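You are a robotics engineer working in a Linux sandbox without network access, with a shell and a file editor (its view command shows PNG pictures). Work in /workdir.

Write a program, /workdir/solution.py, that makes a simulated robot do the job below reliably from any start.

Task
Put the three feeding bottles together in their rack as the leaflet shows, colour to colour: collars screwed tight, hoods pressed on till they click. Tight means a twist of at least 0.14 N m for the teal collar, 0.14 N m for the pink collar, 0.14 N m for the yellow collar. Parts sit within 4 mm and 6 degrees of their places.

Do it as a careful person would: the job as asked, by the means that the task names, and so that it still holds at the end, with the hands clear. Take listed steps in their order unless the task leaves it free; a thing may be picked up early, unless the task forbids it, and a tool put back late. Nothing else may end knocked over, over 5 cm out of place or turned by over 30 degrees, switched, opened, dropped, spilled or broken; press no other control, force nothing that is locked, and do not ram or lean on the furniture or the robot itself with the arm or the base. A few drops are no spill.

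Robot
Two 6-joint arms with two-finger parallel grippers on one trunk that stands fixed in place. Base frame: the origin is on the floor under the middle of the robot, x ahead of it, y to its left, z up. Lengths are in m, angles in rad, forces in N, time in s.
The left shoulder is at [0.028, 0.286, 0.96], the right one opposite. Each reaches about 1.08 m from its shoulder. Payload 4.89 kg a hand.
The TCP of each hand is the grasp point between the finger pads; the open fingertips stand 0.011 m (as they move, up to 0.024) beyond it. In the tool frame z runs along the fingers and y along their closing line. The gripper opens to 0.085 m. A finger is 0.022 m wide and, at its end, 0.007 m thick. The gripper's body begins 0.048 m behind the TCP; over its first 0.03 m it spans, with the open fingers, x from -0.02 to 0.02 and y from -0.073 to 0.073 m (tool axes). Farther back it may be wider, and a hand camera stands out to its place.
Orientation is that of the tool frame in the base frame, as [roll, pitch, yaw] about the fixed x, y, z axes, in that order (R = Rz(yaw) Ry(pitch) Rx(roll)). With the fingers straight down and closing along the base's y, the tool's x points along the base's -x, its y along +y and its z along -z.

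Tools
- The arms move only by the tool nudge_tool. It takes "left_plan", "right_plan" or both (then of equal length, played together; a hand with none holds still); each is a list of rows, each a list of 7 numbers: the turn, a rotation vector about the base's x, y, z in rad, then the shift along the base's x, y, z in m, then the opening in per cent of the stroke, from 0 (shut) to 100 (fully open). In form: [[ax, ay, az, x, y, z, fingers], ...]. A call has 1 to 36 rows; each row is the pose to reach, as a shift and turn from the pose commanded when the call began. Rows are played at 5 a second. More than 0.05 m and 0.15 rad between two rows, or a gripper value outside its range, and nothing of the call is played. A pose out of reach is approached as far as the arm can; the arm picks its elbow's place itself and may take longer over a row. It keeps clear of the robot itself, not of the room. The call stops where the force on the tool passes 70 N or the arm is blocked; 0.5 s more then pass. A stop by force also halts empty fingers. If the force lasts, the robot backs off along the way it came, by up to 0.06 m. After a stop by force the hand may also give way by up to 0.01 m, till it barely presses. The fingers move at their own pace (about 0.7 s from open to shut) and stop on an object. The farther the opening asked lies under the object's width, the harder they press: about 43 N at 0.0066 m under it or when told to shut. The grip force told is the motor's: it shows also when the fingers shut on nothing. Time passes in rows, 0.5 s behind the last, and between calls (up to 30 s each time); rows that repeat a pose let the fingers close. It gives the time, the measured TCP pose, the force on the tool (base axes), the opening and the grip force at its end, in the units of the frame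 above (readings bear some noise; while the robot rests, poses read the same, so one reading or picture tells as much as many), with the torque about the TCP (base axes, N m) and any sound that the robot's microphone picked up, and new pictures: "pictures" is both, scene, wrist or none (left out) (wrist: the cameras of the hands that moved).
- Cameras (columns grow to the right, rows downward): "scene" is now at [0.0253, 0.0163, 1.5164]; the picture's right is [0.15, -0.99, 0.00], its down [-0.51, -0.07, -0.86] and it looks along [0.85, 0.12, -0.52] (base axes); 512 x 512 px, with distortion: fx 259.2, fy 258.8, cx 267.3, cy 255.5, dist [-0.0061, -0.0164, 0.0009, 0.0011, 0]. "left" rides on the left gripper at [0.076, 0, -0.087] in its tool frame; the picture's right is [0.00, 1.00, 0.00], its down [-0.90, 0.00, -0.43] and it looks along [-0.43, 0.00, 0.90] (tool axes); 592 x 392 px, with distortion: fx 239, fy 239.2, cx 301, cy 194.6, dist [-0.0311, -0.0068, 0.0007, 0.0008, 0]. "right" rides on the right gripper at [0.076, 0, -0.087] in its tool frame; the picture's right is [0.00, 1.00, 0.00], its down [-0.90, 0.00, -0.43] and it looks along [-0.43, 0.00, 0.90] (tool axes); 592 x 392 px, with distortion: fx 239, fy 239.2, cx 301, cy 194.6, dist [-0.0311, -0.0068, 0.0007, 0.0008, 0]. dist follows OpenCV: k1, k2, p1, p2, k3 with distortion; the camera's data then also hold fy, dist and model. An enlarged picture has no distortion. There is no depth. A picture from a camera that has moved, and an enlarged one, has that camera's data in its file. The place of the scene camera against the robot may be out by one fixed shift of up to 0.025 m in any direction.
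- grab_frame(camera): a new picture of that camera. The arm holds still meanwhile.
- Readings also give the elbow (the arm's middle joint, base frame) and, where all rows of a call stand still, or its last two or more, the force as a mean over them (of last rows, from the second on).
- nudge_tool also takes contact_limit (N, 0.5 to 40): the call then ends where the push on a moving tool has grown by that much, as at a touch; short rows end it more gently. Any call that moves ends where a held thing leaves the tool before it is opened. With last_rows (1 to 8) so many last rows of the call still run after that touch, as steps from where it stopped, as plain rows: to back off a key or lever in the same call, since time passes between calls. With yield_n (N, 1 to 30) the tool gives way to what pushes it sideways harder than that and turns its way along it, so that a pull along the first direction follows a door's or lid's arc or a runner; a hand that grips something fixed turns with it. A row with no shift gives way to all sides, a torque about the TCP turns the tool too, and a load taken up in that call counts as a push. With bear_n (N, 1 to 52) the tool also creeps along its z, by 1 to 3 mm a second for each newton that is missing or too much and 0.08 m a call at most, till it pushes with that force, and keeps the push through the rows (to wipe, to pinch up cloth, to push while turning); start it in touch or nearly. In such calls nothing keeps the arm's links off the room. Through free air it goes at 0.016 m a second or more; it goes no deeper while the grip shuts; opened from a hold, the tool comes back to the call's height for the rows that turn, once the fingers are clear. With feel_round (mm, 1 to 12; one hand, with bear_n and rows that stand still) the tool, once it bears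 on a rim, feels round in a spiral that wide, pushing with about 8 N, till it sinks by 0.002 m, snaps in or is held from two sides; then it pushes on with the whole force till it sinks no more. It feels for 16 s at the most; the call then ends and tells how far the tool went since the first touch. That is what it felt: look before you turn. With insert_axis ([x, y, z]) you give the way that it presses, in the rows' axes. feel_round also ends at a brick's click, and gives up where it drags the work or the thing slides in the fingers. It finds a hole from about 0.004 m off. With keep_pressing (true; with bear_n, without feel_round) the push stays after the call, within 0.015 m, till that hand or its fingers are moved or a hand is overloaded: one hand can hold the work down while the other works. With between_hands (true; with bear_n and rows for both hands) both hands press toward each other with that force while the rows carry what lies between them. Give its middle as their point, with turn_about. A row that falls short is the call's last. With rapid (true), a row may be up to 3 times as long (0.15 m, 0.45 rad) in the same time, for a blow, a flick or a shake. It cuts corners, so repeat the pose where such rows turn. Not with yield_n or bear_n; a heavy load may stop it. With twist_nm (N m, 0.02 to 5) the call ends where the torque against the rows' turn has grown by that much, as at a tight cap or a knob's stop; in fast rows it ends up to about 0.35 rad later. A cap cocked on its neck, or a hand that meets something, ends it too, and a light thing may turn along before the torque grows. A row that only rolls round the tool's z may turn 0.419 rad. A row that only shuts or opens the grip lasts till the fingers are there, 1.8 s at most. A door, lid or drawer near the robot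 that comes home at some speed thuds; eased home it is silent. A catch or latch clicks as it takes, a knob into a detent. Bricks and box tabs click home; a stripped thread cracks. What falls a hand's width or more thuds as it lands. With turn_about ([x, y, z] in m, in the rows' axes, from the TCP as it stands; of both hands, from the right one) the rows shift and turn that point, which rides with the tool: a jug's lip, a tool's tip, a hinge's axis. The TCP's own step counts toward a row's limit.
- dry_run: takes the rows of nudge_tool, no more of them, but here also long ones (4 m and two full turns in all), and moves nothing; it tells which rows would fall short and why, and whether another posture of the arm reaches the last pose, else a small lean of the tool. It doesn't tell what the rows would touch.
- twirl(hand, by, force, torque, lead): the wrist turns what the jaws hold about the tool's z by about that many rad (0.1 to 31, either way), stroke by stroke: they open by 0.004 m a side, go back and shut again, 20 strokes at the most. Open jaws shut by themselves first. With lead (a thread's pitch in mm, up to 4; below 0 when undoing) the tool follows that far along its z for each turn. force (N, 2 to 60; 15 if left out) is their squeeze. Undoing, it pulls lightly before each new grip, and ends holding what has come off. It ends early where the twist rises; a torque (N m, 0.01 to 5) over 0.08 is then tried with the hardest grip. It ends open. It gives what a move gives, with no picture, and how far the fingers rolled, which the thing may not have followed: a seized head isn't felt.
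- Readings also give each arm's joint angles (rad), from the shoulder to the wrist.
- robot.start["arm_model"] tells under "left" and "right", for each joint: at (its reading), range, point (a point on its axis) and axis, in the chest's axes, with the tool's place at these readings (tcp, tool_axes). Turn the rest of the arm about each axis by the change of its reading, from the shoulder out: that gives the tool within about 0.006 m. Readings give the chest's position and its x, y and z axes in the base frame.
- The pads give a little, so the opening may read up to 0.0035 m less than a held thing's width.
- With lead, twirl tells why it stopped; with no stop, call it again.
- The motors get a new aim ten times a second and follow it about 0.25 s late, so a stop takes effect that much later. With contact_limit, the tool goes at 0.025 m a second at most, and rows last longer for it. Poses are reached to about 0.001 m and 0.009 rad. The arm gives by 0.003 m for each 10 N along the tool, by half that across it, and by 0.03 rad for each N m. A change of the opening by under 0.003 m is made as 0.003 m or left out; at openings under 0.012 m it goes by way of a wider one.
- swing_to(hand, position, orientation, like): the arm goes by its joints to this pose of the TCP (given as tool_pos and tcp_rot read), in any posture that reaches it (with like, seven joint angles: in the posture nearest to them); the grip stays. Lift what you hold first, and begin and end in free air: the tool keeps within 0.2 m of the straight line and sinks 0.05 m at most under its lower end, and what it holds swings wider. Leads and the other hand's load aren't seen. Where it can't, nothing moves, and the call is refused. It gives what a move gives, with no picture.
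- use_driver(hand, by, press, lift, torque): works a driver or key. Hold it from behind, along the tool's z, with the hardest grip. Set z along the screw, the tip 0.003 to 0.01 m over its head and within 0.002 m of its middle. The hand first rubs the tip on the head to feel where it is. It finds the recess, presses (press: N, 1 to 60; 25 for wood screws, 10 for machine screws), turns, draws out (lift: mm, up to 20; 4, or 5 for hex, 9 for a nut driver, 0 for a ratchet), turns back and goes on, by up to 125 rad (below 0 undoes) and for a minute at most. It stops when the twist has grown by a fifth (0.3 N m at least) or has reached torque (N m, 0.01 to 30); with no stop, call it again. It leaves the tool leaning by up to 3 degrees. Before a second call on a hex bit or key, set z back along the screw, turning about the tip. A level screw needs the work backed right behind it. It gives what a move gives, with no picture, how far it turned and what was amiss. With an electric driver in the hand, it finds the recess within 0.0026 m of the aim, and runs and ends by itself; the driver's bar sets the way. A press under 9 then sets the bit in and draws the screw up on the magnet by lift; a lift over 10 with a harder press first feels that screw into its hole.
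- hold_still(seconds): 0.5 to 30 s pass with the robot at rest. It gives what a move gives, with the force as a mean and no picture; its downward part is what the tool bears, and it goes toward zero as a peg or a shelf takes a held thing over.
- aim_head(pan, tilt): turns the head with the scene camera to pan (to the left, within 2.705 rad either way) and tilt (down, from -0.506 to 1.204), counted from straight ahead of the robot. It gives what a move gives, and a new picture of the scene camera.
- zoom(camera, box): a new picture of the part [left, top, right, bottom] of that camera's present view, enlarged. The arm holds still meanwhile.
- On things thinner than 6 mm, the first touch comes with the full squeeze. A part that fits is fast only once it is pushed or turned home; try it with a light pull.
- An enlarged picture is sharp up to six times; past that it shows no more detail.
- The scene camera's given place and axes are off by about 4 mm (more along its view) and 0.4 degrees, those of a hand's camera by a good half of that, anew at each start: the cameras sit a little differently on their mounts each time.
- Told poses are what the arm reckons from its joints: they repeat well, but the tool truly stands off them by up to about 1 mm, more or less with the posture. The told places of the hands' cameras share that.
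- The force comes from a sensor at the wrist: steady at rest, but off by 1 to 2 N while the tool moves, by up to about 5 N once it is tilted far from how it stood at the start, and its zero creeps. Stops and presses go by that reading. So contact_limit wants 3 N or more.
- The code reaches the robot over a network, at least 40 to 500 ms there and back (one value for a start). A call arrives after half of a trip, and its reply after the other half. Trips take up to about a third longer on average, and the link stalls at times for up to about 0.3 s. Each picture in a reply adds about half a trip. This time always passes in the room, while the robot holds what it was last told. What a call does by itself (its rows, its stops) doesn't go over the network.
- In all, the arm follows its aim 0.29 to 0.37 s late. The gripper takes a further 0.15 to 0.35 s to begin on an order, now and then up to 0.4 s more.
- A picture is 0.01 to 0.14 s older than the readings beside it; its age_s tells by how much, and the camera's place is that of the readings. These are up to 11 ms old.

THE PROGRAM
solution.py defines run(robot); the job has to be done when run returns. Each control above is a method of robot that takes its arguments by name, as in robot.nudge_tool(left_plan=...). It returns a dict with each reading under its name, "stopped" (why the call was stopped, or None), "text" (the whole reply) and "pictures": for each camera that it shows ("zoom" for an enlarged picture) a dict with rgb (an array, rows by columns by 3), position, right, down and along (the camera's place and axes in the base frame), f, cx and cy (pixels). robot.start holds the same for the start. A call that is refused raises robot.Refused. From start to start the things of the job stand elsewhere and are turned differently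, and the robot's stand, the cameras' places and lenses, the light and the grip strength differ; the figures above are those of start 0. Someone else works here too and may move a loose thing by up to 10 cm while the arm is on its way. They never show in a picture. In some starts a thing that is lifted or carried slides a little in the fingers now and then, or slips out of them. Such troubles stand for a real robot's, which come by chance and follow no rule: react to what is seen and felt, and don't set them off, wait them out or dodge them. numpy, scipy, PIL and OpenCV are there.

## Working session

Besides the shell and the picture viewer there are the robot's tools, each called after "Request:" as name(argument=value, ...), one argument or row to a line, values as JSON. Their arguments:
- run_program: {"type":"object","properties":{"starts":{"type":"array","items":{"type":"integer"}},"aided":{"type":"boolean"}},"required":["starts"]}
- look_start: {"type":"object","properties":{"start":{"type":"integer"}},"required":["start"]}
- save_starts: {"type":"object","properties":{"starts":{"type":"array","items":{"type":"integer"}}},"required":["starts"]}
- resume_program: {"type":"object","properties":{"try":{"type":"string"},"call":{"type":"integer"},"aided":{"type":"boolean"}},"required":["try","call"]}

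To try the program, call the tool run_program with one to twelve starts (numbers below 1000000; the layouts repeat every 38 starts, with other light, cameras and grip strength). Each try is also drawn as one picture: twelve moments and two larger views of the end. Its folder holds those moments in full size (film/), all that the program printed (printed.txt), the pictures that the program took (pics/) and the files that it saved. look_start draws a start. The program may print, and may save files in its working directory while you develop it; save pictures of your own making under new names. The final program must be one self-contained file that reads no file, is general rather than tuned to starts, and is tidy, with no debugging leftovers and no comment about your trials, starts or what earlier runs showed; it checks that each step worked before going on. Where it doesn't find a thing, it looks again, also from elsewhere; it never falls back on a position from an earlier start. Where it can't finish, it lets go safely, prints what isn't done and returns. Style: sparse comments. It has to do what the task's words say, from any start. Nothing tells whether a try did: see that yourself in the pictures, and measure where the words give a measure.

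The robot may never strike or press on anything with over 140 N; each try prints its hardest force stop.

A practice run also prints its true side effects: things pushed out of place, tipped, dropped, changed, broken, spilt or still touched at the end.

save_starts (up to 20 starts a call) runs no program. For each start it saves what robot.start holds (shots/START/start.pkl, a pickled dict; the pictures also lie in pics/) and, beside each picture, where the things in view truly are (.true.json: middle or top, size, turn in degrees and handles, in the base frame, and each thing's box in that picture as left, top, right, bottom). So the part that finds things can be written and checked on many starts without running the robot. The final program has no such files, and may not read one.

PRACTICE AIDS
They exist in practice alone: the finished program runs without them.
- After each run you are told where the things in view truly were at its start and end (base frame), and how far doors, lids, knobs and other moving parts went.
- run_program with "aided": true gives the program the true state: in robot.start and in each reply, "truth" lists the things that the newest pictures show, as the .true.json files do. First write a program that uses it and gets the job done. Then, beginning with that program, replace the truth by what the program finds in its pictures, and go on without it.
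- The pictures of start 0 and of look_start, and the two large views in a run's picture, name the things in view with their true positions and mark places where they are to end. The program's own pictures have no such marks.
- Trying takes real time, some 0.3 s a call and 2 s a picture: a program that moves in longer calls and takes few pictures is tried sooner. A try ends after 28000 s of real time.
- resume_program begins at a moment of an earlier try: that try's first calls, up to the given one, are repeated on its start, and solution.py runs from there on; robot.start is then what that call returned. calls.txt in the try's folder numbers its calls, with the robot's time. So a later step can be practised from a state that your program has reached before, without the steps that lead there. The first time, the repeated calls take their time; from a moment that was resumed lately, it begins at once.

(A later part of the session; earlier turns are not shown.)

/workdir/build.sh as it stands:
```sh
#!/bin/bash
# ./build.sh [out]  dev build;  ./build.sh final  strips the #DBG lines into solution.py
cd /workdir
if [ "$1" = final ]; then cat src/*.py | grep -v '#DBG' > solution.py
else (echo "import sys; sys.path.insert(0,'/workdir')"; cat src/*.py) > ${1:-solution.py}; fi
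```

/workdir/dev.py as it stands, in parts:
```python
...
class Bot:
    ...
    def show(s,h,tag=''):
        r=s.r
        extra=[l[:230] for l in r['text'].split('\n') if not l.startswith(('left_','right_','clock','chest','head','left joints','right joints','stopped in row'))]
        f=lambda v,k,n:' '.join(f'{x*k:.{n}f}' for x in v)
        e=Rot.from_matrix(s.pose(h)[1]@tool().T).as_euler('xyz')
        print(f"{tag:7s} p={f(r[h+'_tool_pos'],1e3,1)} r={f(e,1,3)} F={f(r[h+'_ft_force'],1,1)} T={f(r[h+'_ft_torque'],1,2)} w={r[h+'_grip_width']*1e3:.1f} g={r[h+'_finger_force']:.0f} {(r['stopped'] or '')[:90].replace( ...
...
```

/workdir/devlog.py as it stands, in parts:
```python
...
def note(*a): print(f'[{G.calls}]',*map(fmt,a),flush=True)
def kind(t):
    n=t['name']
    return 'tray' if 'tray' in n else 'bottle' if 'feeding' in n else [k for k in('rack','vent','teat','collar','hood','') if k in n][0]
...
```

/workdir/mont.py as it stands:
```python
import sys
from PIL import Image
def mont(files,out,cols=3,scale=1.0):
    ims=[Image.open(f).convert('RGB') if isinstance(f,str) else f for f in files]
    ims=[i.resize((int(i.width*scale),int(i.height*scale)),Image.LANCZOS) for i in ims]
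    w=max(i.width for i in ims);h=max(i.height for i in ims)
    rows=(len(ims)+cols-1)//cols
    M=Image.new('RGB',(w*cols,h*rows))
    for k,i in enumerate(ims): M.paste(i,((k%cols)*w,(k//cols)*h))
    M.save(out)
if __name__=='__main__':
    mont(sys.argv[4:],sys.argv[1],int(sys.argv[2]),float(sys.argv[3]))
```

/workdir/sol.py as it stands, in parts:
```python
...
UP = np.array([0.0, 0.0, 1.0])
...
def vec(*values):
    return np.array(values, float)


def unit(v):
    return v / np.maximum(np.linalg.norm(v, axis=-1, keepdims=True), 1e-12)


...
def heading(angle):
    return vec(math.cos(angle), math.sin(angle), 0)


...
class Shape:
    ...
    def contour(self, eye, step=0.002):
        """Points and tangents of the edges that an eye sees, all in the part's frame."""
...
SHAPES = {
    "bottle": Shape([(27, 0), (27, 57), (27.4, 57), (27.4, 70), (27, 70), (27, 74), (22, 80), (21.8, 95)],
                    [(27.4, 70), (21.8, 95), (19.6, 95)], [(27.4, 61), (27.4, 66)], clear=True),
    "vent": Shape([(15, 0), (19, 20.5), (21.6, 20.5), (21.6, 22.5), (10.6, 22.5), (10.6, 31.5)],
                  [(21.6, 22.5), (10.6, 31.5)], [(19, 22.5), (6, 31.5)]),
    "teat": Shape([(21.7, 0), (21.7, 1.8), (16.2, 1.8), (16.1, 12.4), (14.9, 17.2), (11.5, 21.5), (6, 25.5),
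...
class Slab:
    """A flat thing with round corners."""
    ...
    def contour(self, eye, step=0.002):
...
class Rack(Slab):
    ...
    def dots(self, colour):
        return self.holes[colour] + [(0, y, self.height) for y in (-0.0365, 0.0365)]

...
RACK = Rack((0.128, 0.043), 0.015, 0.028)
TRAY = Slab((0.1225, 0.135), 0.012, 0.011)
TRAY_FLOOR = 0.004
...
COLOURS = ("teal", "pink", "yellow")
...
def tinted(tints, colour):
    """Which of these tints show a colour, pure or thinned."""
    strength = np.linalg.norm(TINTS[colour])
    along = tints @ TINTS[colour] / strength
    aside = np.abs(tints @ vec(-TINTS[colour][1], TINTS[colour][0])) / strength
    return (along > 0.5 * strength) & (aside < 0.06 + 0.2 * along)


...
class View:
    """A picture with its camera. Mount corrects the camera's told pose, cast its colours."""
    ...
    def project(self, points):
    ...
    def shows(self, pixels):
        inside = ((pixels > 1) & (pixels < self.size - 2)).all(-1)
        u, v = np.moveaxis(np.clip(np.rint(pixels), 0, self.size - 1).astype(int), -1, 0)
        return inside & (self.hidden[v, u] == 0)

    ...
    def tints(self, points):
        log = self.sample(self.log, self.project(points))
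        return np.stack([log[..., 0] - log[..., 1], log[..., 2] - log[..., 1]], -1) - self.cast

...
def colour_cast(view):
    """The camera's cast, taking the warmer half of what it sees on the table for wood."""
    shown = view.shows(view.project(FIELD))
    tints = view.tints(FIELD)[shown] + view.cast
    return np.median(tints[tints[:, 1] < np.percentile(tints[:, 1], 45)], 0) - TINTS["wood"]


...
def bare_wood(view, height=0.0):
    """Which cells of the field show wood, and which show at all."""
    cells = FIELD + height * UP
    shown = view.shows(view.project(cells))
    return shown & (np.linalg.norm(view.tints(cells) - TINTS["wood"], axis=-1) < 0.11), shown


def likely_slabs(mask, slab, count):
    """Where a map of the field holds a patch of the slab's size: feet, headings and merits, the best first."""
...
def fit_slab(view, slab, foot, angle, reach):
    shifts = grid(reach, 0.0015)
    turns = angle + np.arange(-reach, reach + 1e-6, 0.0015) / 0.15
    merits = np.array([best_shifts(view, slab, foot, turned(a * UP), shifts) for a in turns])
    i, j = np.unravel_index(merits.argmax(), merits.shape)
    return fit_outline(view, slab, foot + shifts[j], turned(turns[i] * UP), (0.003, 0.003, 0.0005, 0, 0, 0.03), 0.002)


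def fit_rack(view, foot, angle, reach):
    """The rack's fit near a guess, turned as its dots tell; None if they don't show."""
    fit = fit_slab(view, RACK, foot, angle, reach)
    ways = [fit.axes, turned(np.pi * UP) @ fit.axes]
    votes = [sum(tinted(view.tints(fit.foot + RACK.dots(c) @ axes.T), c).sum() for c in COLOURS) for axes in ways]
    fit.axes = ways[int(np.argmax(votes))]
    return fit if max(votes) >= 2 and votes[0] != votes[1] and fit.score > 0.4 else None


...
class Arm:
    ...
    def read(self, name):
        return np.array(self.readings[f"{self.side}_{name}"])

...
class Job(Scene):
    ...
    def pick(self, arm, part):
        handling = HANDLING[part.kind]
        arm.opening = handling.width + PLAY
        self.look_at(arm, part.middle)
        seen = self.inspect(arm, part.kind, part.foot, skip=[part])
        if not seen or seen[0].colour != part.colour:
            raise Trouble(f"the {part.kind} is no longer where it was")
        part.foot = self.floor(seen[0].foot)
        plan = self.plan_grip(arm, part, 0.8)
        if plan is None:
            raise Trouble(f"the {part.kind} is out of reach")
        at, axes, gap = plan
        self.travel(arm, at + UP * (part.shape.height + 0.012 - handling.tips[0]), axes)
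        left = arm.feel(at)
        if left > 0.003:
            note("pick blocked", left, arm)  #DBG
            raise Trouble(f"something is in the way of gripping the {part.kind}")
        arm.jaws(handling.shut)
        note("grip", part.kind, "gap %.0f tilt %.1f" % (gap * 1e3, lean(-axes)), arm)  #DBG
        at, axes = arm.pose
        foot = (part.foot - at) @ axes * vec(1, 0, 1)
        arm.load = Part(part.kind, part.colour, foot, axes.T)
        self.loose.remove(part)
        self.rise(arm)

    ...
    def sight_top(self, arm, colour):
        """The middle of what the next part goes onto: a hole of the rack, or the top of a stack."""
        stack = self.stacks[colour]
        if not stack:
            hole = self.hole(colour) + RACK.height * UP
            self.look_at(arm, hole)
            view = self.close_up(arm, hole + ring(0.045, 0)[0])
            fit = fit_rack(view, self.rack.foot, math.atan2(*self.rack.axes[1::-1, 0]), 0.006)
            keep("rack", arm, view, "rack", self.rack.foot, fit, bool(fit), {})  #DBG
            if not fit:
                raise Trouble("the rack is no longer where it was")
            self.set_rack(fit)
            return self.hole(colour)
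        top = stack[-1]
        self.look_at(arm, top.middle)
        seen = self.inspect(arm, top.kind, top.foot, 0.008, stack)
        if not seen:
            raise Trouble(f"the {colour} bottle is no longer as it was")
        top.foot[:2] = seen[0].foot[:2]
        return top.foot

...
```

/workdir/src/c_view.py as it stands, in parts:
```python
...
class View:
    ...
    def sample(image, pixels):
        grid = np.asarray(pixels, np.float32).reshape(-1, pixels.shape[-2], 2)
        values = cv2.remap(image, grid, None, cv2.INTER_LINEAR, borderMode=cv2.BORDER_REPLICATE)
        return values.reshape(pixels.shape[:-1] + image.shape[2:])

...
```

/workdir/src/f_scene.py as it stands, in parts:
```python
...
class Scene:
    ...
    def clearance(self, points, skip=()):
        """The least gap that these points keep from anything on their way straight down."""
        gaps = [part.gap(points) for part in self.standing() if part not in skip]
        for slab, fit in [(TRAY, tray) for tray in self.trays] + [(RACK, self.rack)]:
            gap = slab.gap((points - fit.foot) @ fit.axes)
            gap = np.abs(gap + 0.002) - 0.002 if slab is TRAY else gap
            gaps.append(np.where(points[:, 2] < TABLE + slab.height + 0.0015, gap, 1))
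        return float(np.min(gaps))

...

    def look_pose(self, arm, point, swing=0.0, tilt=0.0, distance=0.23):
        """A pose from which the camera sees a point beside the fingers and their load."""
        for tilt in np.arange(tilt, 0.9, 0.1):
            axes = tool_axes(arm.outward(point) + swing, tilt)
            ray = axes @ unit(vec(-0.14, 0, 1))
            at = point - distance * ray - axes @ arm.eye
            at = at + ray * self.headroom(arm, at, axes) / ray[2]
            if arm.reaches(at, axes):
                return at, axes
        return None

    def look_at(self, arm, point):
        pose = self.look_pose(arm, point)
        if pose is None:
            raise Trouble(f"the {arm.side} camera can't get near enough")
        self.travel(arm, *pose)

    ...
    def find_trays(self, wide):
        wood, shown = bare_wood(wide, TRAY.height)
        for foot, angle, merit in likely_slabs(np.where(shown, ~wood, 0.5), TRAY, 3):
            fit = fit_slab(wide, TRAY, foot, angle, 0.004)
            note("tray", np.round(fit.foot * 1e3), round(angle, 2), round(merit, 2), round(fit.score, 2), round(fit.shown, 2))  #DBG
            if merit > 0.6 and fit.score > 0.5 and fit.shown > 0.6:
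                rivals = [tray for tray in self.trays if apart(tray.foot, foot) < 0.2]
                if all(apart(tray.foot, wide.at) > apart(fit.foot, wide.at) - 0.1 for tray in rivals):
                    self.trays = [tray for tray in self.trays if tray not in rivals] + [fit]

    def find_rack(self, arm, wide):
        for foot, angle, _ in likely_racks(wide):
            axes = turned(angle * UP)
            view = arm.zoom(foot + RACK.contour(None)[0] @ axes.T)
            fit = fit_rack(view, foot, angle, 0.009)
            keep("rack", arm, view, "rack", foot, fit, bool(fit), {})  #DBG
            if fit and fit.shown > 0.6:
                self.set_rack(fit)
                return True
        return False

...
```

```bash
cd /workdir; head -75 runs/015_start22/printed.txt | cut -c1-130; cat > rl.py <<'E'
"""replay helpers for run logs"""
import pickle,glob,sys,numpy as np,cv2
from sol import *
from mont import mont
from PIL import Image
import devlog
def load(run): return pickle.load(open(glob.glob(f'/workdir/runs/{run}*/log.pkl')[0],'rb'))
def view(e):
    v=View(dict(e['pic'],rgb=cv2.imdecode(e['png'],1)),e['told'],e['mount'],e['cast']); v.hidden=cv2.imdecode(e['hidden'],0); return v
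def shape(e): return RACK if e['kind']=='rack' else SHAPES[e['kind']]
def draw(e,fit=None,text=''):
    v=view(e); im=v.rgb.copy()
    for c in cv2.findContours(v.hidden,cv2.RETR_LIST,cv2.CHAIN_APPROX_SIMPLE)[0]: cv2.polylines(im,[c],True,(0,255,0),1)
    f=fit or e['fit']
    if f:
        foot,axes,score=f[:3]
        for p in v.project(foot+shape(e).contour((v.at-foot)@axes,.003)[0]@axes.T): cv2.circle(im,tuple(np.rint(p*8).astype(int)),8,(255,0,0),-1,cv2.LINE_AA,3)
        text+=' %.2f'%score
    cv2.putText(im,f"{e['call']} {e['tag']} {e['kind']}"+text,(5,22),0,.7,(255,0,0),2)
    return Image.fromarray(im)
def true(e,near=None):
    T=[t for t in e['truth'] or [] if devlog.kind(t)==e['kind']]
    return min(T,key=lambda t:np.linalg.norm(np.array(t['centre'][:2])-(e['guess'] if near is None else near)[:2])) if T else None
if __name__=='__main__':
    L=load(sys.argv[1]); calls=list(map(int,sys.argv[2:]))
    ims=[draw(e) for e in L if e['call'] in calls]
    mont(ims,'/workdir/v/a.png',min(3,len(ims)),1 if len(ims)<=6 else .8)
E
python3 rl.py 015 155 148 $(grep "rack L rack NO" runs/015_start22/printed.txt | head -2 | sed 's/\[\([0-9]*\)\].*/\1/')
```

```text
[3] tray [790.  -7. 740.] 0.0 0.91 0.72 1.0
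[3] tray [1080.  338.  740.] 0.0 0.42 0.47 0.48
[3] tray [ 770. -468.  740.] 1.57 0.33 0.3 0.88
[5] inspect R teat ok [711.4 -89.  744.1] s0.97 v1.00 lean0 a1.00 err 1.4 1.0 0.1 t0
[7] inspect R teat ok [708.9 -88.5 744. ] s0.97 v1.00 lean0 a1.00 err -1.1 1.5 0.0 t0
[9] inspect R teat ok [711.4 -91.7 744. ] s0.95 v1.00 lean0 a1.00 err 1.4 -1.7 0.0 t0
[11] inspect R teat ok [711.6 -88.9 744.4] s0.90 v1.00 lean0 a0.52 err 1.6 1.1 0.4 t0
[11] mount right teat 4 [-0.3 -1.5 -0.8 -1.7  0.5  0.1] 0.07
[13] tray [788.  -8. 740.] 0.0 0.87 0.7 1.0
[13] tray [1082.  336.  740.] 0.0 0.45 0.36 0.51
[13] tray [ 770. -468.  740.] 1.57 0.32 0.31 0.88
[14] inspect R collar ok [789.8  -5.9 745. ] s0.91 v1.00 lean0 y1.00 err -0.2 -0.9 1.0 t0
[15] inspect R collar ok [789.8 -90.8 744.7] s0.88 v1.00 lean0 t1.00 err -0.2 -0.8 0.7 t0
[16] inspect R collar ok [796.2  91.3 743.8] s0.78 v1.00 lean0 p1.00 err 0.2 -0.7 -0.2 t0
[17] inspect R teat ok [708.  102.3 743.5] s0.92 v1.00 lean0 a1.00 err 0.0 0.3 -0.5 t0
[18] inspect R teat ok [709.5 -90.2 743.3] s0.94 v1.00 lean0 a1.00 err -0.5 -0.2 -0.7 t0
[19] inspect R teat ok [731.2 184.4 739.8] s0.87 v1.00 lean0 a1.00 err 0.2 0.4 -0.2 t0
[20] inspect R bottle NO [786.1  38.7 744.1] s0.33 v1.00 lean0 p0.19 FALSE
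[21] inspect R hood ok [869.9  -6.  744.4] s0.68 v1.00 lean0  err -0.1 -1.0 0.4 t0
[22] inspect R hood ok [869.5 -90.9 744.5] s0.66 v1.00 lean0  err -0.5 -0.9 0.5 t0
[23] inspect R hood ok [870.2  79.1 744.1] s0.69 v1.00 lean0  err 0.2 -0.9 0.1 t0
[26] tray [795. 587. 740.] 0.03 0.73 0.52 1.0
[26] tray [787.   4. 740.] 0.0 0.46 0.67 0.51
[26] tray [1086.  497.  740.] 0.0 0.45 0.15 0.92
[28] inspect L vent ok [700.6 604.9 743.8] s0.69 v1.00 lean0 b1.00 err 1.6 -2.1 0.3 t0
[30] inspect L vent ok [702.4 608.4 743.6] s0.72 v1.00 lean0 b1.00 err 3.4 1.4 0.1 t0
[32] inspect L vent ok [696.2 605.  743.7] s0.70 v1.00 lean0 b1.00 err -2.8 -2.0 0.2 t0
[34] inspect L vent ok [700.8 604.2 743.3] s0.83 v1.00 lean0 b1.00 err 1.8 -2.8 -0.2 t0
[34] mount left vent 4 [ 2.6  0.4 -3.9  1.6 -4.5 -1.1] 0.12
[36] tray [797. 587. 740.] 0.03 0.77 0.4 1.0
[36] tray [788.  -3. 740.] 0.0 0.46 0.82 0.5
[36] tray [1082.  497.  740.] 0.0 0.4 0.16 1.0
[37] rack L rack ok [738.8 304.6 740. ] s0.95 v1.00 lean0  err -0.2 0.6 -0.0 t0
[38] inspect L vent ok [747.9 502.  743.4] s0.99 v1.00 lean0 b1.00 err -0.1 0.0 -0.1 t0
[39] inspect L vent ok [777.7 572.7 743.5] s0.98 v1.00 lean0 b1.00 err -0.3 0.7 0.0 t0
[40] inspect L vent ok [698.8 608.1 743.7] s0.95 v1.00 lean0 b1.00 err -0.2 1.1 0.2 t0
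[41] inspect L bottle ok [830.4 693.7 743.6] s0.77 v1.00 lean0 y0.42 err 0.4 0.7 0.1 t0
[42] inspect L bottle ok [892.2 505.8 743.6] s0.80 v1.00 lean0 p0.47 err 0.2 0.8 0.1 t0
[43] inspect L bottle NO [786.3 173.  740.2] s0.26 v1.00 lean0 p0.23 FALSE
[44] inspect L bottle NO [964.4 803.7 739.9] s0.18 v1.00 lean0 y0.67 FALSE
[45] inspect L bottle NO [930.4 831.7 740.1] s0.22 v1.00 lean0 y0.23 FALSE
[47] tray [788.  -2. 740.] 0.0 0.87 0.5 1.0
[47] tray [798. 589. 740.] 0.07 0.51 0.6 0.8
[47] tray [1092.  343.  740.] 0.0 0.42 0.34 0.77
[48] rack L rack ok [738.9 304.2 740.1] s0.87 v0.89 lean0  err -0.1 0.2 0.1 t0
[49] inspect L bottle NO [780.4  42.8 743.7] s0.34 v1.00 lean0 y0.14 FALSE
[50] inspect L bottle ok [889.  588.6 743.6] s0.76 v0.90 lean0 t0.38 err 1.0 2.6 0.1 t0
[50] survey {} 2 True
[52] inspect L bottle NO [888.3 586.5 743.6] s0.85 v1.00 lean0  err 0.3 0.5 0.1 t0
teal bottle: the bottle is no longer where it was
[55] tray [788.  -8. 739.] 0.0 0.9 0.75 1.0
[55] tray [1082.  336.  740.] 0.0 0.43 0.36 0.5
[55] tray [ 769. -468.  740.] 1.57 0.31 0.29 0.91
[56] inspect R collar ok [789.6  -5.8 745.1] s0.90 v1.00 lean0 y1.00 err -0.4 -0.8 1.1 t0
[57] inspect R collar ok [789.7 -90.6 744.6] s0.88 v1.00 lean0 t1.00 err -0.3 -0.6 0.6 t0
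[58] inspect R collar ok [796.   91.5 744. ] s0.77 v1.00 lean0 p1.00 err 0.0 -0.5 -0.0 t0
[59] inspect R teat ok [707.8 102.4 743.6] s0.94 v1.00 lean0 a1.00 err -0.2 0.4 -0.4 t0
[60] inspect R teat ok [709.5 -90.  743.5] s0.94 v1.00 lean0 a1.00 err -0.5 -0.0 -0.5 t0
[61] inspect R teat ok [731.  184.5 739.9] s0.86 v1.00 lean0 a1.00 err -0.0 0.5 -0.1 t0
[62] inspect R bottle NO [785.4  39.8 743.8] s0.37 v1.00 lean0 p0.21 FALSE
[63] inspect R hood ok [869.5 -90.8 744.6] s0.66 v1.00 lean0  err -0.5 -0.8 0.6 t0
[64] inspect R hood ok [869.8  -5.9 744.4] s0.69 v1.00 lean0  err -0.2 -0.9 0.4 t0
[65] inspect R hood ok [869.9  79.2 744. ] s0.67 v1.00 lean0  err -0.1 -0.8 0.0 t0
[68] tray [797. 590. 740.] 0.03 0.77 0.45 1.0
[68] tray [787.  -3. 740.] 0.0 0.45 0.83 0.48
[68] tray [1081.  500.  740.] 0.0 0.39 0.16 1.0
[69] rack L rack ok [739.2 304.6 739.9] s0.95 v0.98 lean0  err 0.2 0.6 -0.1 t0
[70] inspect L vent ok [748.5 502.  743.3] s0.99 v1.00 lean0 b1.00 err 0.5 -0.0 -0.2 t0
[71] inspect L vent ok [699.3 608.  743.6] s0.94 v1.00 lean0 b1.00 err 0.3 1.0 0.1 t0
[72] inspect L vent ok [778.2 572.7 743.3] s0.97 v1.00 lean0 b1.00 err 0.2 0.7 -0.2 t0
[73] inspect L bottle ok [892.7 505.6 743.4] s0.80 v1.00 lean0 p0.48 err 0.7 0.6 -0.1 t0
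[74] inspect L bottle ok [830.9 693.7 743.4] s0.77 v1.00 lean0 y0.43 err 0.9 0.7 -0.1 t0
[75] inspect L bottle NO [786.2 173.9 740.5] s0.28 v1.00 lean0 p0.23 FALSE
[76] inspect L bottle NO [964.1 803.6 740. ] s0.20 v1.00 lean0 y0.67 FALSE
[77] inspect L bottle NO [934.4 831.4 740.1] s0.20 v1.00 lean0 y0.27 FALSE
```

View /workdir/v/a.png

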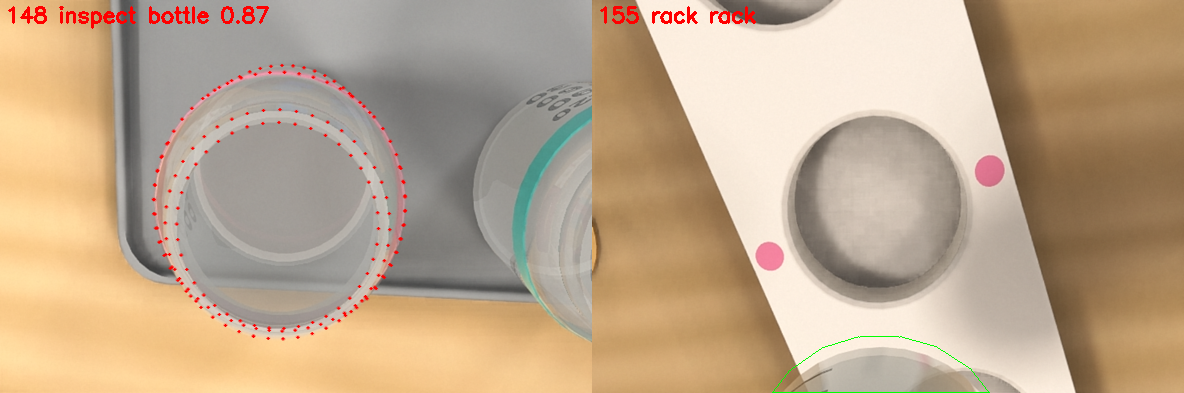

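```bash
cd /workdir && python3 - <<'E'
from rl import *
ims=[]
for s in (41,66):
    D=pickle.load(open(f'runs/014_start{s}/data.pkl','rb'))
    print([t for t in D['all'] if 'tray' in t['name']])
    for p in [p for p in D['pics'] if p['tag']=='wide'][:2]:
        at,R=p['pose']; cam=np.array([[0,1,0],[-.9022,0,-.4312],[-.4312,0,.9022]])
        v=View(p['pic'],(at+R@[.076,0,-.087],cam@R.T),np.zeros(6),np.zeros(2)); v.hidden[235:,:215]=1;v.hidden[235:,380:]=1;v.hidden[340:]=1; v.cast=colour_cast(v)
        w,sh=bare_wood(v,.011); f,a,m=likely_slabs(np.where(sh,~w,.5),TRAY,1)[0]
        X,Y=np.meshgrid(np.arange(-150,150,.5)/1e3,np.arange(-150,150,.5)/1e3)
        P=f+UP*.011+X[...,None]*heading(a)+Y[...,None]*heading(a+np.pi/2)
        im=v.sample(v.rgb,v.project(P)).copy()
        for q in TRAY.contour(None,.004)[0]: cv2.circle(im,(int(q[0]*2000+300),int(q[1]*2000+300)),1,(255,0,0),-1)
        ims.append(Image.fromarray(im)); print(f,a,m)
mont(ims,'v/a.png',2,1)
E
```

```text
[{'name': 'collar tray', 'centre': [0.79, -0.055, 0.745], 'size': [0.27, 0.245, 0.011], 'yaw': -90.0, 'tilt': 0, 'foot_top_z': [0.74, 0.751]}]
[ 0.789 -0.057  0.74 ] 0.0 0.89603865
[0.786 0.552 0.74 ] 0.0 0.80366504
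[]
[ 0.837 -0.06   0.74 ] 0.0 0.89936525
[0.837 0.555 0.74 ] 0.0 0.81872576
```

View /workdir/v/a.png

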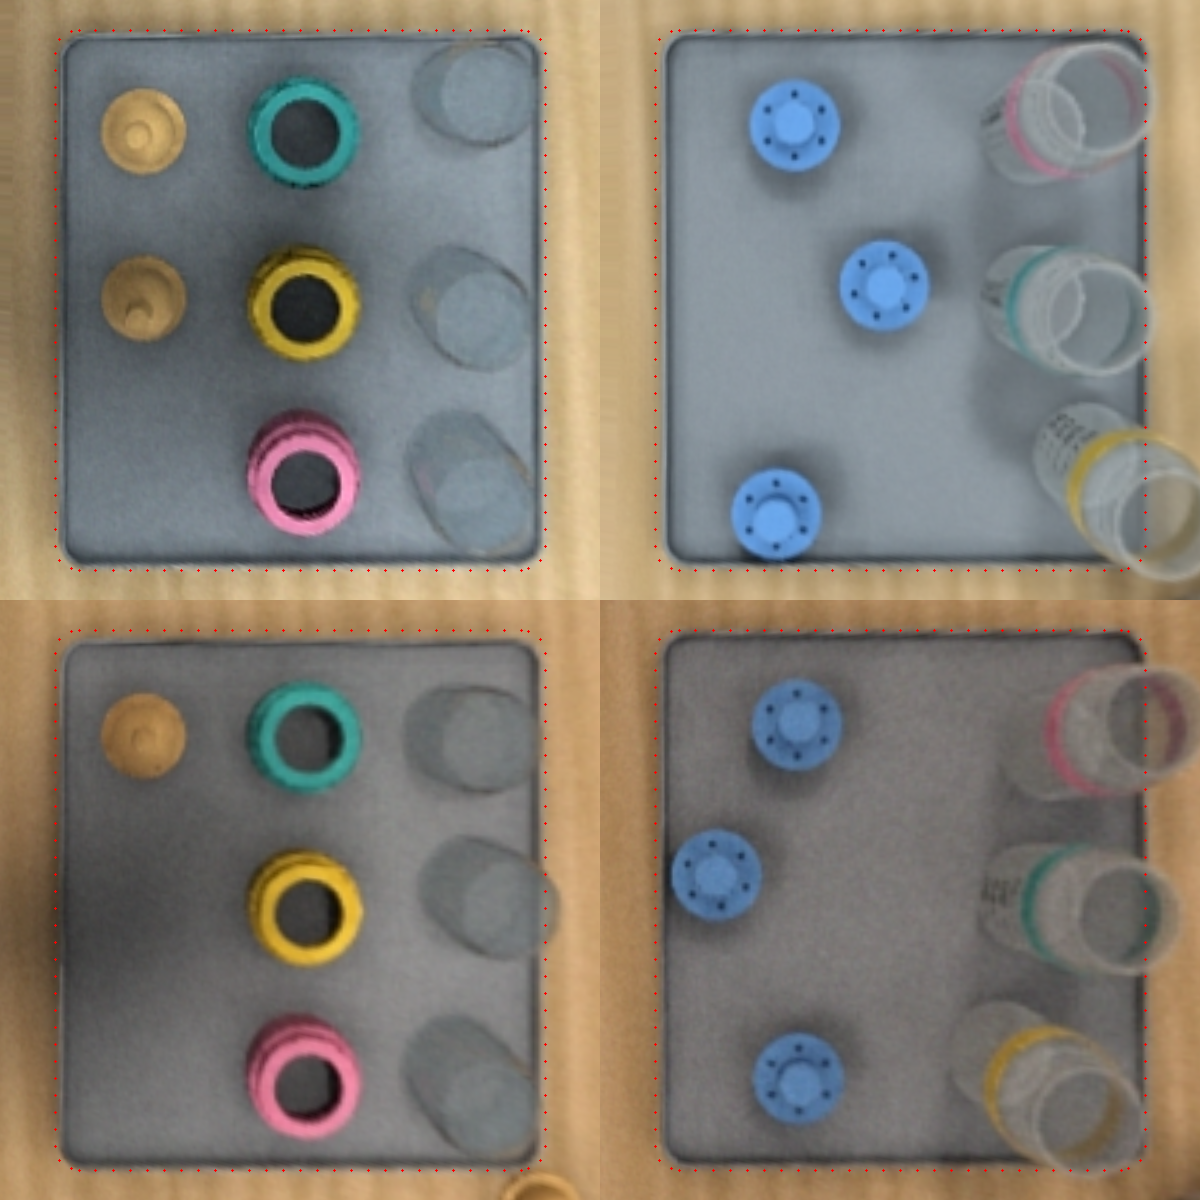

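```bash
cd /workdir && python3 - <<'E'
def sub(f,a,b,n=1):
    s=open(f).read(); assert a in s,(f,a); open(f,'w').write(s.replace(a,b) if n==0 else s.replace(a,b,n))
sub('src/b_shapes.py','Slab((0.1225, 0.135), 0.012, 0.011)','Slab((0.1207, 0.1333), 0.012, 0.011)')
sub('src/f_scene.py','np.abs(gap + 0.002) - 0.002 if','np.abs(gap + 0.0005) - 0.0025 if')
sub('src/f_scene.py','if merit > 0.6 and fit.score > 0.5 and fit.shown > 0.6:','if merit > 0.6 and fit.shown > 0.6:')
sub('src/f_scene.py','''            fit = fit_slab(wide, TRAY, foot, angle, 0.004)
            note("tray", np.round(fit.foot * 1e3), round(angle, 2), round(merit, 2), round(fit.score, 2), round(fit.shown, 2))  #DBG
''','''            fit = fit_slab(wide, TRAY, foot, angle, 0.003)
            if merit > 0.5: note("tray", np.round(fit.foot * 1e3), round(angle, 2), round(merit, 2), round(fit.score, 2), round(fit.shown, 2))  #DBG
''')
sub('src/d_find.py','''def fit_rack(view, foot, angle, reach):
    """The rack's fit near a guess, turned as its dots tell; None if they don't show."""''','''def fit_rack(view, foot, angle, reach, dots):
    """The rack's fit near a guess, turned as its dots tell; None unless so many of them show."""''')
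sub('src/d_find.py','''    votes = [sum(tinted(view.tints(fit.foot + RACK.dots(c) @ axes.T), c).sum() for c in COLOURS) for axes in ways]
''','''    votes = [0, 0]
    for (way, axes), colour in itertools.product(enumerate(ways), COLOURS):
        spots = fit.foot + RACK.dots(colour) @ axes.T
        votes[way] += (tinted(view.tints(spots), colour) & view.shows(view.project(spots))).sum()
''')
sub('src/d_find.py','max(votes) >= 2 and votes[0] != votes[1] and fit.score > 0.4','max(votes) >= dots and fit.score > 0.4')
sub('src/f_scene.py','fit_rack(view, foot, angle, 0.009)','fit_rack(view, foot, angle, 0.009, 3)')
sub('src/g_job.py','self.rack.axes[1::-1, 0]), 0.006)','self.rack.axes[1::-1, 0]), 0.006, 1)')
sub('src/f_scene.py','def look_pose(self, arm, point, swing=0.0, tilt=0.0, distance=0.23):','def look_pose(self, arm, point, swing=0.0, tilt=0.0, distance=0.23, slant=0.14):')
sub('src/f_scene.py','unit(vec(-0.14, 0, 1))','unit(vec(-slant, 0, 1))')
sub('src/f_scene.py','''    def look_at(self, arm, point):
        pose = self.look_pose(arm, point)''','''    def look_at(self, arm, point, slant=0.14):
        pose = self.look_pose(arm, point, slant=slant)''')
sub('src/g_job.py','''        self.look_at(arm, part.middle)
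''','''        self.look_at(arm, part.middle, 0.4 if part.kind == "bottle" else 0.2)
''')
E
cat > sub.py <<'E'
def sub(f,a,b):
    f='/workdir/src/'+[x for x in __import__('os').listdir('/workdir/src') if x.startswith(f)][0]
    s=open(f).read(); assert s.count(a)==1,(f,s.count(a),a); open(f,'w').write(s.replace(a,b))
E
./build.sh; ./build.sh sol.py
```

```text
(no output)
```

Request:
run_program(
  starts=[22],
  aided=true,
)

```text
start 22: the program ran to its end; ended at 194 s after 131 calls; force stops 1, the hardest at 104 N; side effects: fb bottle2 on the floor; fb vent0 is still touched; picture: runs/016_start22/film.png
truly, at the start (base frame, m): bottle rack middle [0.739, 0.304, 0.754], turned 11.0 degrees; teal feeding bottle middle [0.888, 0.586, 0.791], turned -70.0 degrees; air vent middle [0.699, 0.607, 0.76], turned 151.0 degrees; bottle teat middle [0.708, 0.102, 0.764], turned 95.0 degrees; pink feeding bottle middle [0.892, 0.505, 0.791], turned 10.0 degrees; air vent middle [0.778, 0.572, 0.76], turned 38.0 degrees; bottle teat middle [0.731, 0.184, 0.76], turned -156.0 degrees; yellow feeding bottle middle [0.83, 0.693, 0.791], turned 113.0 degrees; air vent middle [0.748, 0.502, 0.76], turned -87.0 degrees; bottle teat middle [0.71, -0.09, 0.764], turned -90.0 degrees; teal collar middle [0.79, -0.09, 0.755], turned -90.0 degrees; bottle hood middle [0.87, 0.08, 0.767], turned -90.0 degrees; pink collar middle [0.796, 0.092, 0.755], turned 76.0 degrees; bottle hood middle [0.87, -0.005, 0.767], turned -90.0 degrees; yellow collar middle [0.79, -0.005, 0.755], turned -90.0 degrees; bottle hood middle [0.87, -0.09, 0.767], turned -90.0 degrees
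truly, at the end (base frame, m): bottle rack middle [0.739, 0.304, 0.754], turned 11.0 degrees; teal feeding bottle middle [0.655, 0.289, 0.793], turned -143.0 degrees; air vent middle [0.698, 0.28, 0.902], turned 125.0 degrees; bottle teat middle [0.708, 0.102, 0.764], turned 95.0 degrees; pink feeding bottle middle [0.739, 0.305, 0.793], turned -5.0 degrees; air vent middle [0.778, 0.572, 0.76], turned 38.0 degrees; bottle teat middle [0.731, 0.184, 0.76], turned -156.0 degrees; yellow feeding bottle middle [0.242, -0.129, 0.026], turned 168.0 degrees; air vent middle [0.748, 0.502, 0.76], turned -87.0 degrees; bottle teat middle [0.71, -0.09, 0.764], turned -90.0 degrees; teal collar middle [0.79, -0.09, 0.755], turned -90.0 degrees; bottle hood middle [0.87, 0.08, 0.767], turned -90.0 degrees; pink collar middle [0.796, 0.092, 0.755], turned 76.0 degrees; bottle hood middle [0.87, -0.005, 0.767], turned -90.0 degrees; yellow collar middle [0.79, -0.005, 0.755], turned -90.0 degrees; bottle hood middle [0.87, -0.09, 0.767], turned -90.0 degrees
rr -0.1 -0.1 -0.1 t0
[90] held L bottle ok [862.  315.8 861.9] s0.59 v0.60 lean1  err 0.8 0.2 -0.6 t0
[93] lower bottle short -0.1 L p=822.6 320.5 819.3 F=-0.9 -0.1 1.6 Tz=0.00 w=53.6 g=20
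[97] inspect L vent ok [699.  607.6 743.6] s0.87 v1.00 lean0 b0.82 err 0.0 0.6 0.1 t0
[99] stop left stopped in row 4 (left hand): the force on the tool passed its limit at 104 N (the readings are from after the L p=702.5 608.1 870.4 F=-2.1 -1.7 1.4 Tz=0.01 w=52.1 g=42
teal vent: the left arm was stopped: stopped in row 4 (left hand): the force on the tool passed its limit at 104 N (the readings are from after the stop); the commanded pose is now the measured one
[103] tray [790.  -6. 740.] 0.0 0.87 0.82 1.0
[104] inspect R collar ok [789.8  -5.9 745.3] s0.89 v1.00 lean0 y1.00 err -0.2 -0.9 1.3 t0
[105] inspect R collar ok [789.7 -90.7 744.7] s0.88 v1.00 lean0 t1.00 err -0.3 -0.7 0.7 t0
[106] inspect R collar ok [796.1  91.5 744.1] s0.78 v1.00 lean0 p1.00 err 0.1 -0.5 0.1 t0
[107] inspect R teat ok [709.6 -90.1 743.5] s0.95 v1.00 lean0 a1.00 err -0.4 -0.1 -0.5 t0
[108] inspect R teat ok [708.  102.4 743.8] s0.93 v1.00 lean0 a1.00 err -0.0 0.4 -0.2 t0
[109] inspect R teat ok [731.1 184.8 739.9] s0.90 v1.00 lean0 a1.00 err 0.1 0.8 -0.1 t0
[110] inspect R hood ok [869.8  -6.  744.4] s0.66 v1.00 lean0  err -0.2 -1.0 0.4 t0
[111] inspect R hood ok [869.5 -90.9 744.5] s0.64 v1.00 lean0  err -0.5 -0.9 0.5 t0
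[112] inspect R hood ok [870.1  79.3 744.2] s0.67 v1.00 lean0  err 0.1 -0.7 0.2 t0
[114] HEARD thud, thud
[115] tray [798. 588. 740.] 0.03 0.84 0.96 1.0
[116] rack L rack ok [738.  303.8 740.3] s0.81 v0.98 lean0  err -1.0 -0.2 0.3 t0
[117] inspect L vent ok [747.4 501.4 743.5] s0.98 v1.00 lean0 b1.00 err -0.6 -0.6 0.0 t0
[118] inspect L vent ok [699.1 611.  743.9] s0.96 v1.00 lean0 b1.00 err -0.9 -0.0 0.4 t0
[119] inspect L vent ok [777.1 572.1 743.3] s0.98 v1.00 lean0 b1.00 err -0.9 0.1 -0.2 t0
[121] tray [789.  -5. 740.] 0.0 0.88 0.9 1.0
[121] tray [798. 579. 740.] 0.03 0.66 0.73 0.84
[122] rack L rack ok [738.5 304.  740. ] s0.59 v0.89 lean0  err -0.5 0.0 0.0 t0
[122] survey {} 2 True
[124] inspect L vent ok [699.8 611.1 743.3] s0.97 v1.00 lean0 b1.00 err -0.2 0.1 -0.2 t0
[128] grip vent gap 41 tilt 0.0 L p=700.0 611.0 793.0 F=-0.4 0.2 0.6 Tz=0.01 w=20.8 g=19
[131] inspect L bottle NO [655.1 289.  745.2] s0.89 v1.00 lean0  err 0.1 -0.0 -0.3 t0
teal vent: the teal bottle is no longer as it was
Not finished: the teal bottle is no longer as it was
END calls 131 clock 193.4
```

```bash
cd /workdir && grep -n "survey" runs/016_start22/printed.txt | head -2; awk '/survey/{f=1} f' runs/016_start22/printed.txt | head -26 | cut -c1-150; ls runs/016_start22/film; sed -n 88,101p runs/016_start22/calls.txt | tr '\n' ';'
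```

```text
38:[50] survey {} 2 True
76:[122] survey {} 2 True
[50] survey {} 2 True
[52] inspect L bottle ok [888.7 586.6 743.2] s0.83 v1.00 lean0 t0.30 err 0.7 0.6 -0.3 t0
[56] grip bottle gap 28 tilt 0.0 L p=888.9 586.9 817.6 F=0.0 -0.3 0.8 Tz=0.00 w=53.6 g=20
[59] rack L rack ok [738.8 304.  740.1] s0.96 v0.39 lean0  err -0.2 0.0 0.1 t0
[60] held L bottle ok [694.3 279.7 861.5] s0.54 v0.60 lean1  err 0.8 0.0 0.0 t0
[63] lower bottle short 0.2 L p=655.7 288.6 820.0 F=-0.3 0.4 2.4 Tz=0.02 w=53.1 g=18
[67] inspect L bottle ok [892.4 505.4 743.5] s0.80 v1.00 lean0 p0.50 err 0.4 0.4 0.0 t0
[71] grip bottle gap 119 tilt 0.0 L p=892.7 505.7 817.2 F=-0.2 0.3 1.0 Tz=0.02 w=53.6 g=19
[74] rack L rack ok [738.8 304.2 740.1] s0.98 v0.36 lean0  err -0.2 0.2 0.1 t0
[75] held L bottle ok [777.8 298.6 862.4] s0.39 v0.60 lean0  err 0.6 -0.1 -0.1 t0
[78] lower bottle short -0.2 L p=739.3 304.6 819.0 F=-0.5 0.5 2.2 Tz=0.01 w=53.6 g=19
[82] inspect L bottle ok [830.8 692.7 743.4] s0.81 v1.00 lean0 y0.37 err 0.8 -0.3 -0.1 t0
[86] grip bottle gap 323 tilt 0.0 L p=831.2 693.0 817.3 F=0.0 -0.1 0.7 Tz=0.01 w=53.6 g=20
[89] rack L rack ok [738.9 303.9 739.9] s0.97 v0.35 lean0  err -0.1 -0.1 -0.1 t0
[90] held L bottle ok [862.  315.8 861.9] s0.59 v0.60 lean1  err 0.8 0.2 -0.6 t0
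[93] lower bottle short -0.1 L p=822.6 320.5 819.3 F=-0.9 -0.1 1.6 Tz=0.00 w=53.6 g=20
[97] inspect L vent ok [699.  607.6 743.6] s0.87 v1.00 lean0 b0.82 err 0.0 0.6 0.1 t0
[99] stop left stopped in row 4 (left hand): the force on the tool passed its limit at 104 N (the readings are from after the L p=702.5 608.1 870.4 F=
teal vent: the left arm was stopped: stopped in row 4 (left hand): the force on the tool passed its limit at 104 N (the readings are from after the st
[103] tray [790.  -6. 740.] 0.0 0.87 0.82 1.0
[104] inspect R collar ok [789.8  -5.9 745.3] s0.89 v1.00 lean0 y1.00 err -0.2 -0.9 1.3 t0
[105] inspect R collar ok [789.7 -90.7 744.7] s0.88 v1.00 lean0 t1.00 err -0.3 -0.7 0.7 t0
[106] inspect R collar ok [796.1  91.5 744.1] s0.78 v1.00 lean0 p1.00 err 0.1 -0.5 0.1 t0
[107] inspect R teat ok [709.6 -90.1 743.5] s0.95 v1.00 lean0 a1.00 err -0.4 -0.1 -0.5 t0
[108] inspect R teat ok [708.  102.4 743.8] s0.93 v1.00 lean0 a1.00 err -0.0 0.4 -0.2 t0
[109] inspect R teat ok [731.1 184.8 739.9] s0.90 v1.00 lean0 a1.00 err 0.1 0.8 -0.1 t0
00_0s.png
01_17s.png
02_36s.png
03_50s.png
04_71s.png
05_86s.png
06_105s.png
07_118s.png
08_139s.png
09_155s.png
10_183s.png
11_194s.png
88 138.8 s nudge_tool;89 138.8 s zoom;90 139.0 s zoom;91 140.4 s nudge_tool;92 142.1 s nudge_tool;93 144.9 s nudge_tool;94 146.5 s nudge_tool;95 148.0 s nudge_tool;96 151.1 s nudge_tool;97 151.1 s zoom;98 152.6 s nudge_tool;99 153.9 s nudge_tool;100 154.8 s nudge_tool;101 157.1 s nudge_tool;
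```

View /workdir/runs/016_start22/film.png

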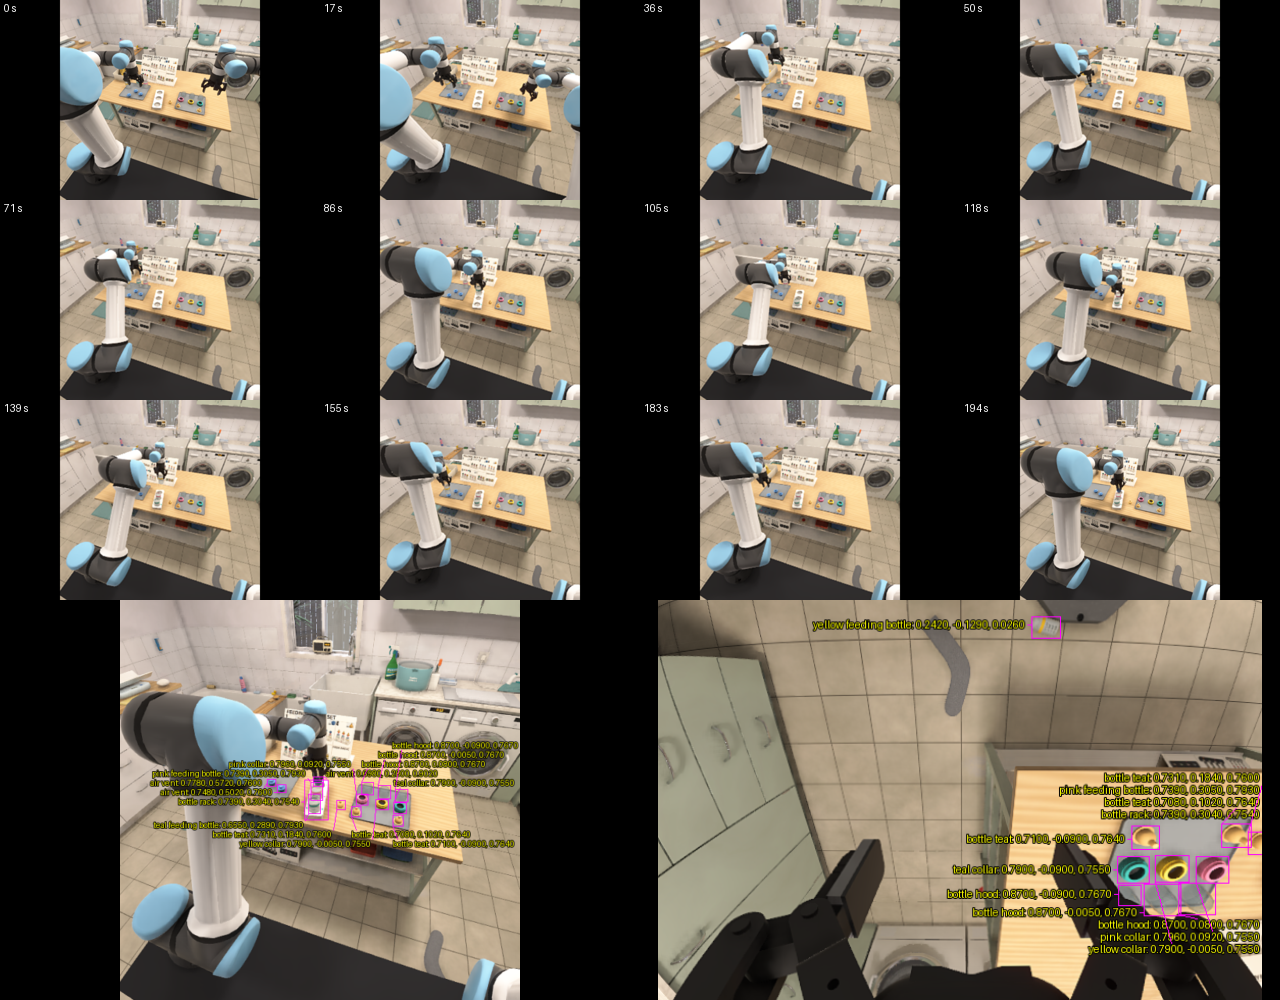

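```bash
cd /workdir && python3 rl.py 016 60 75 90 131
```

```text
(no output)
```

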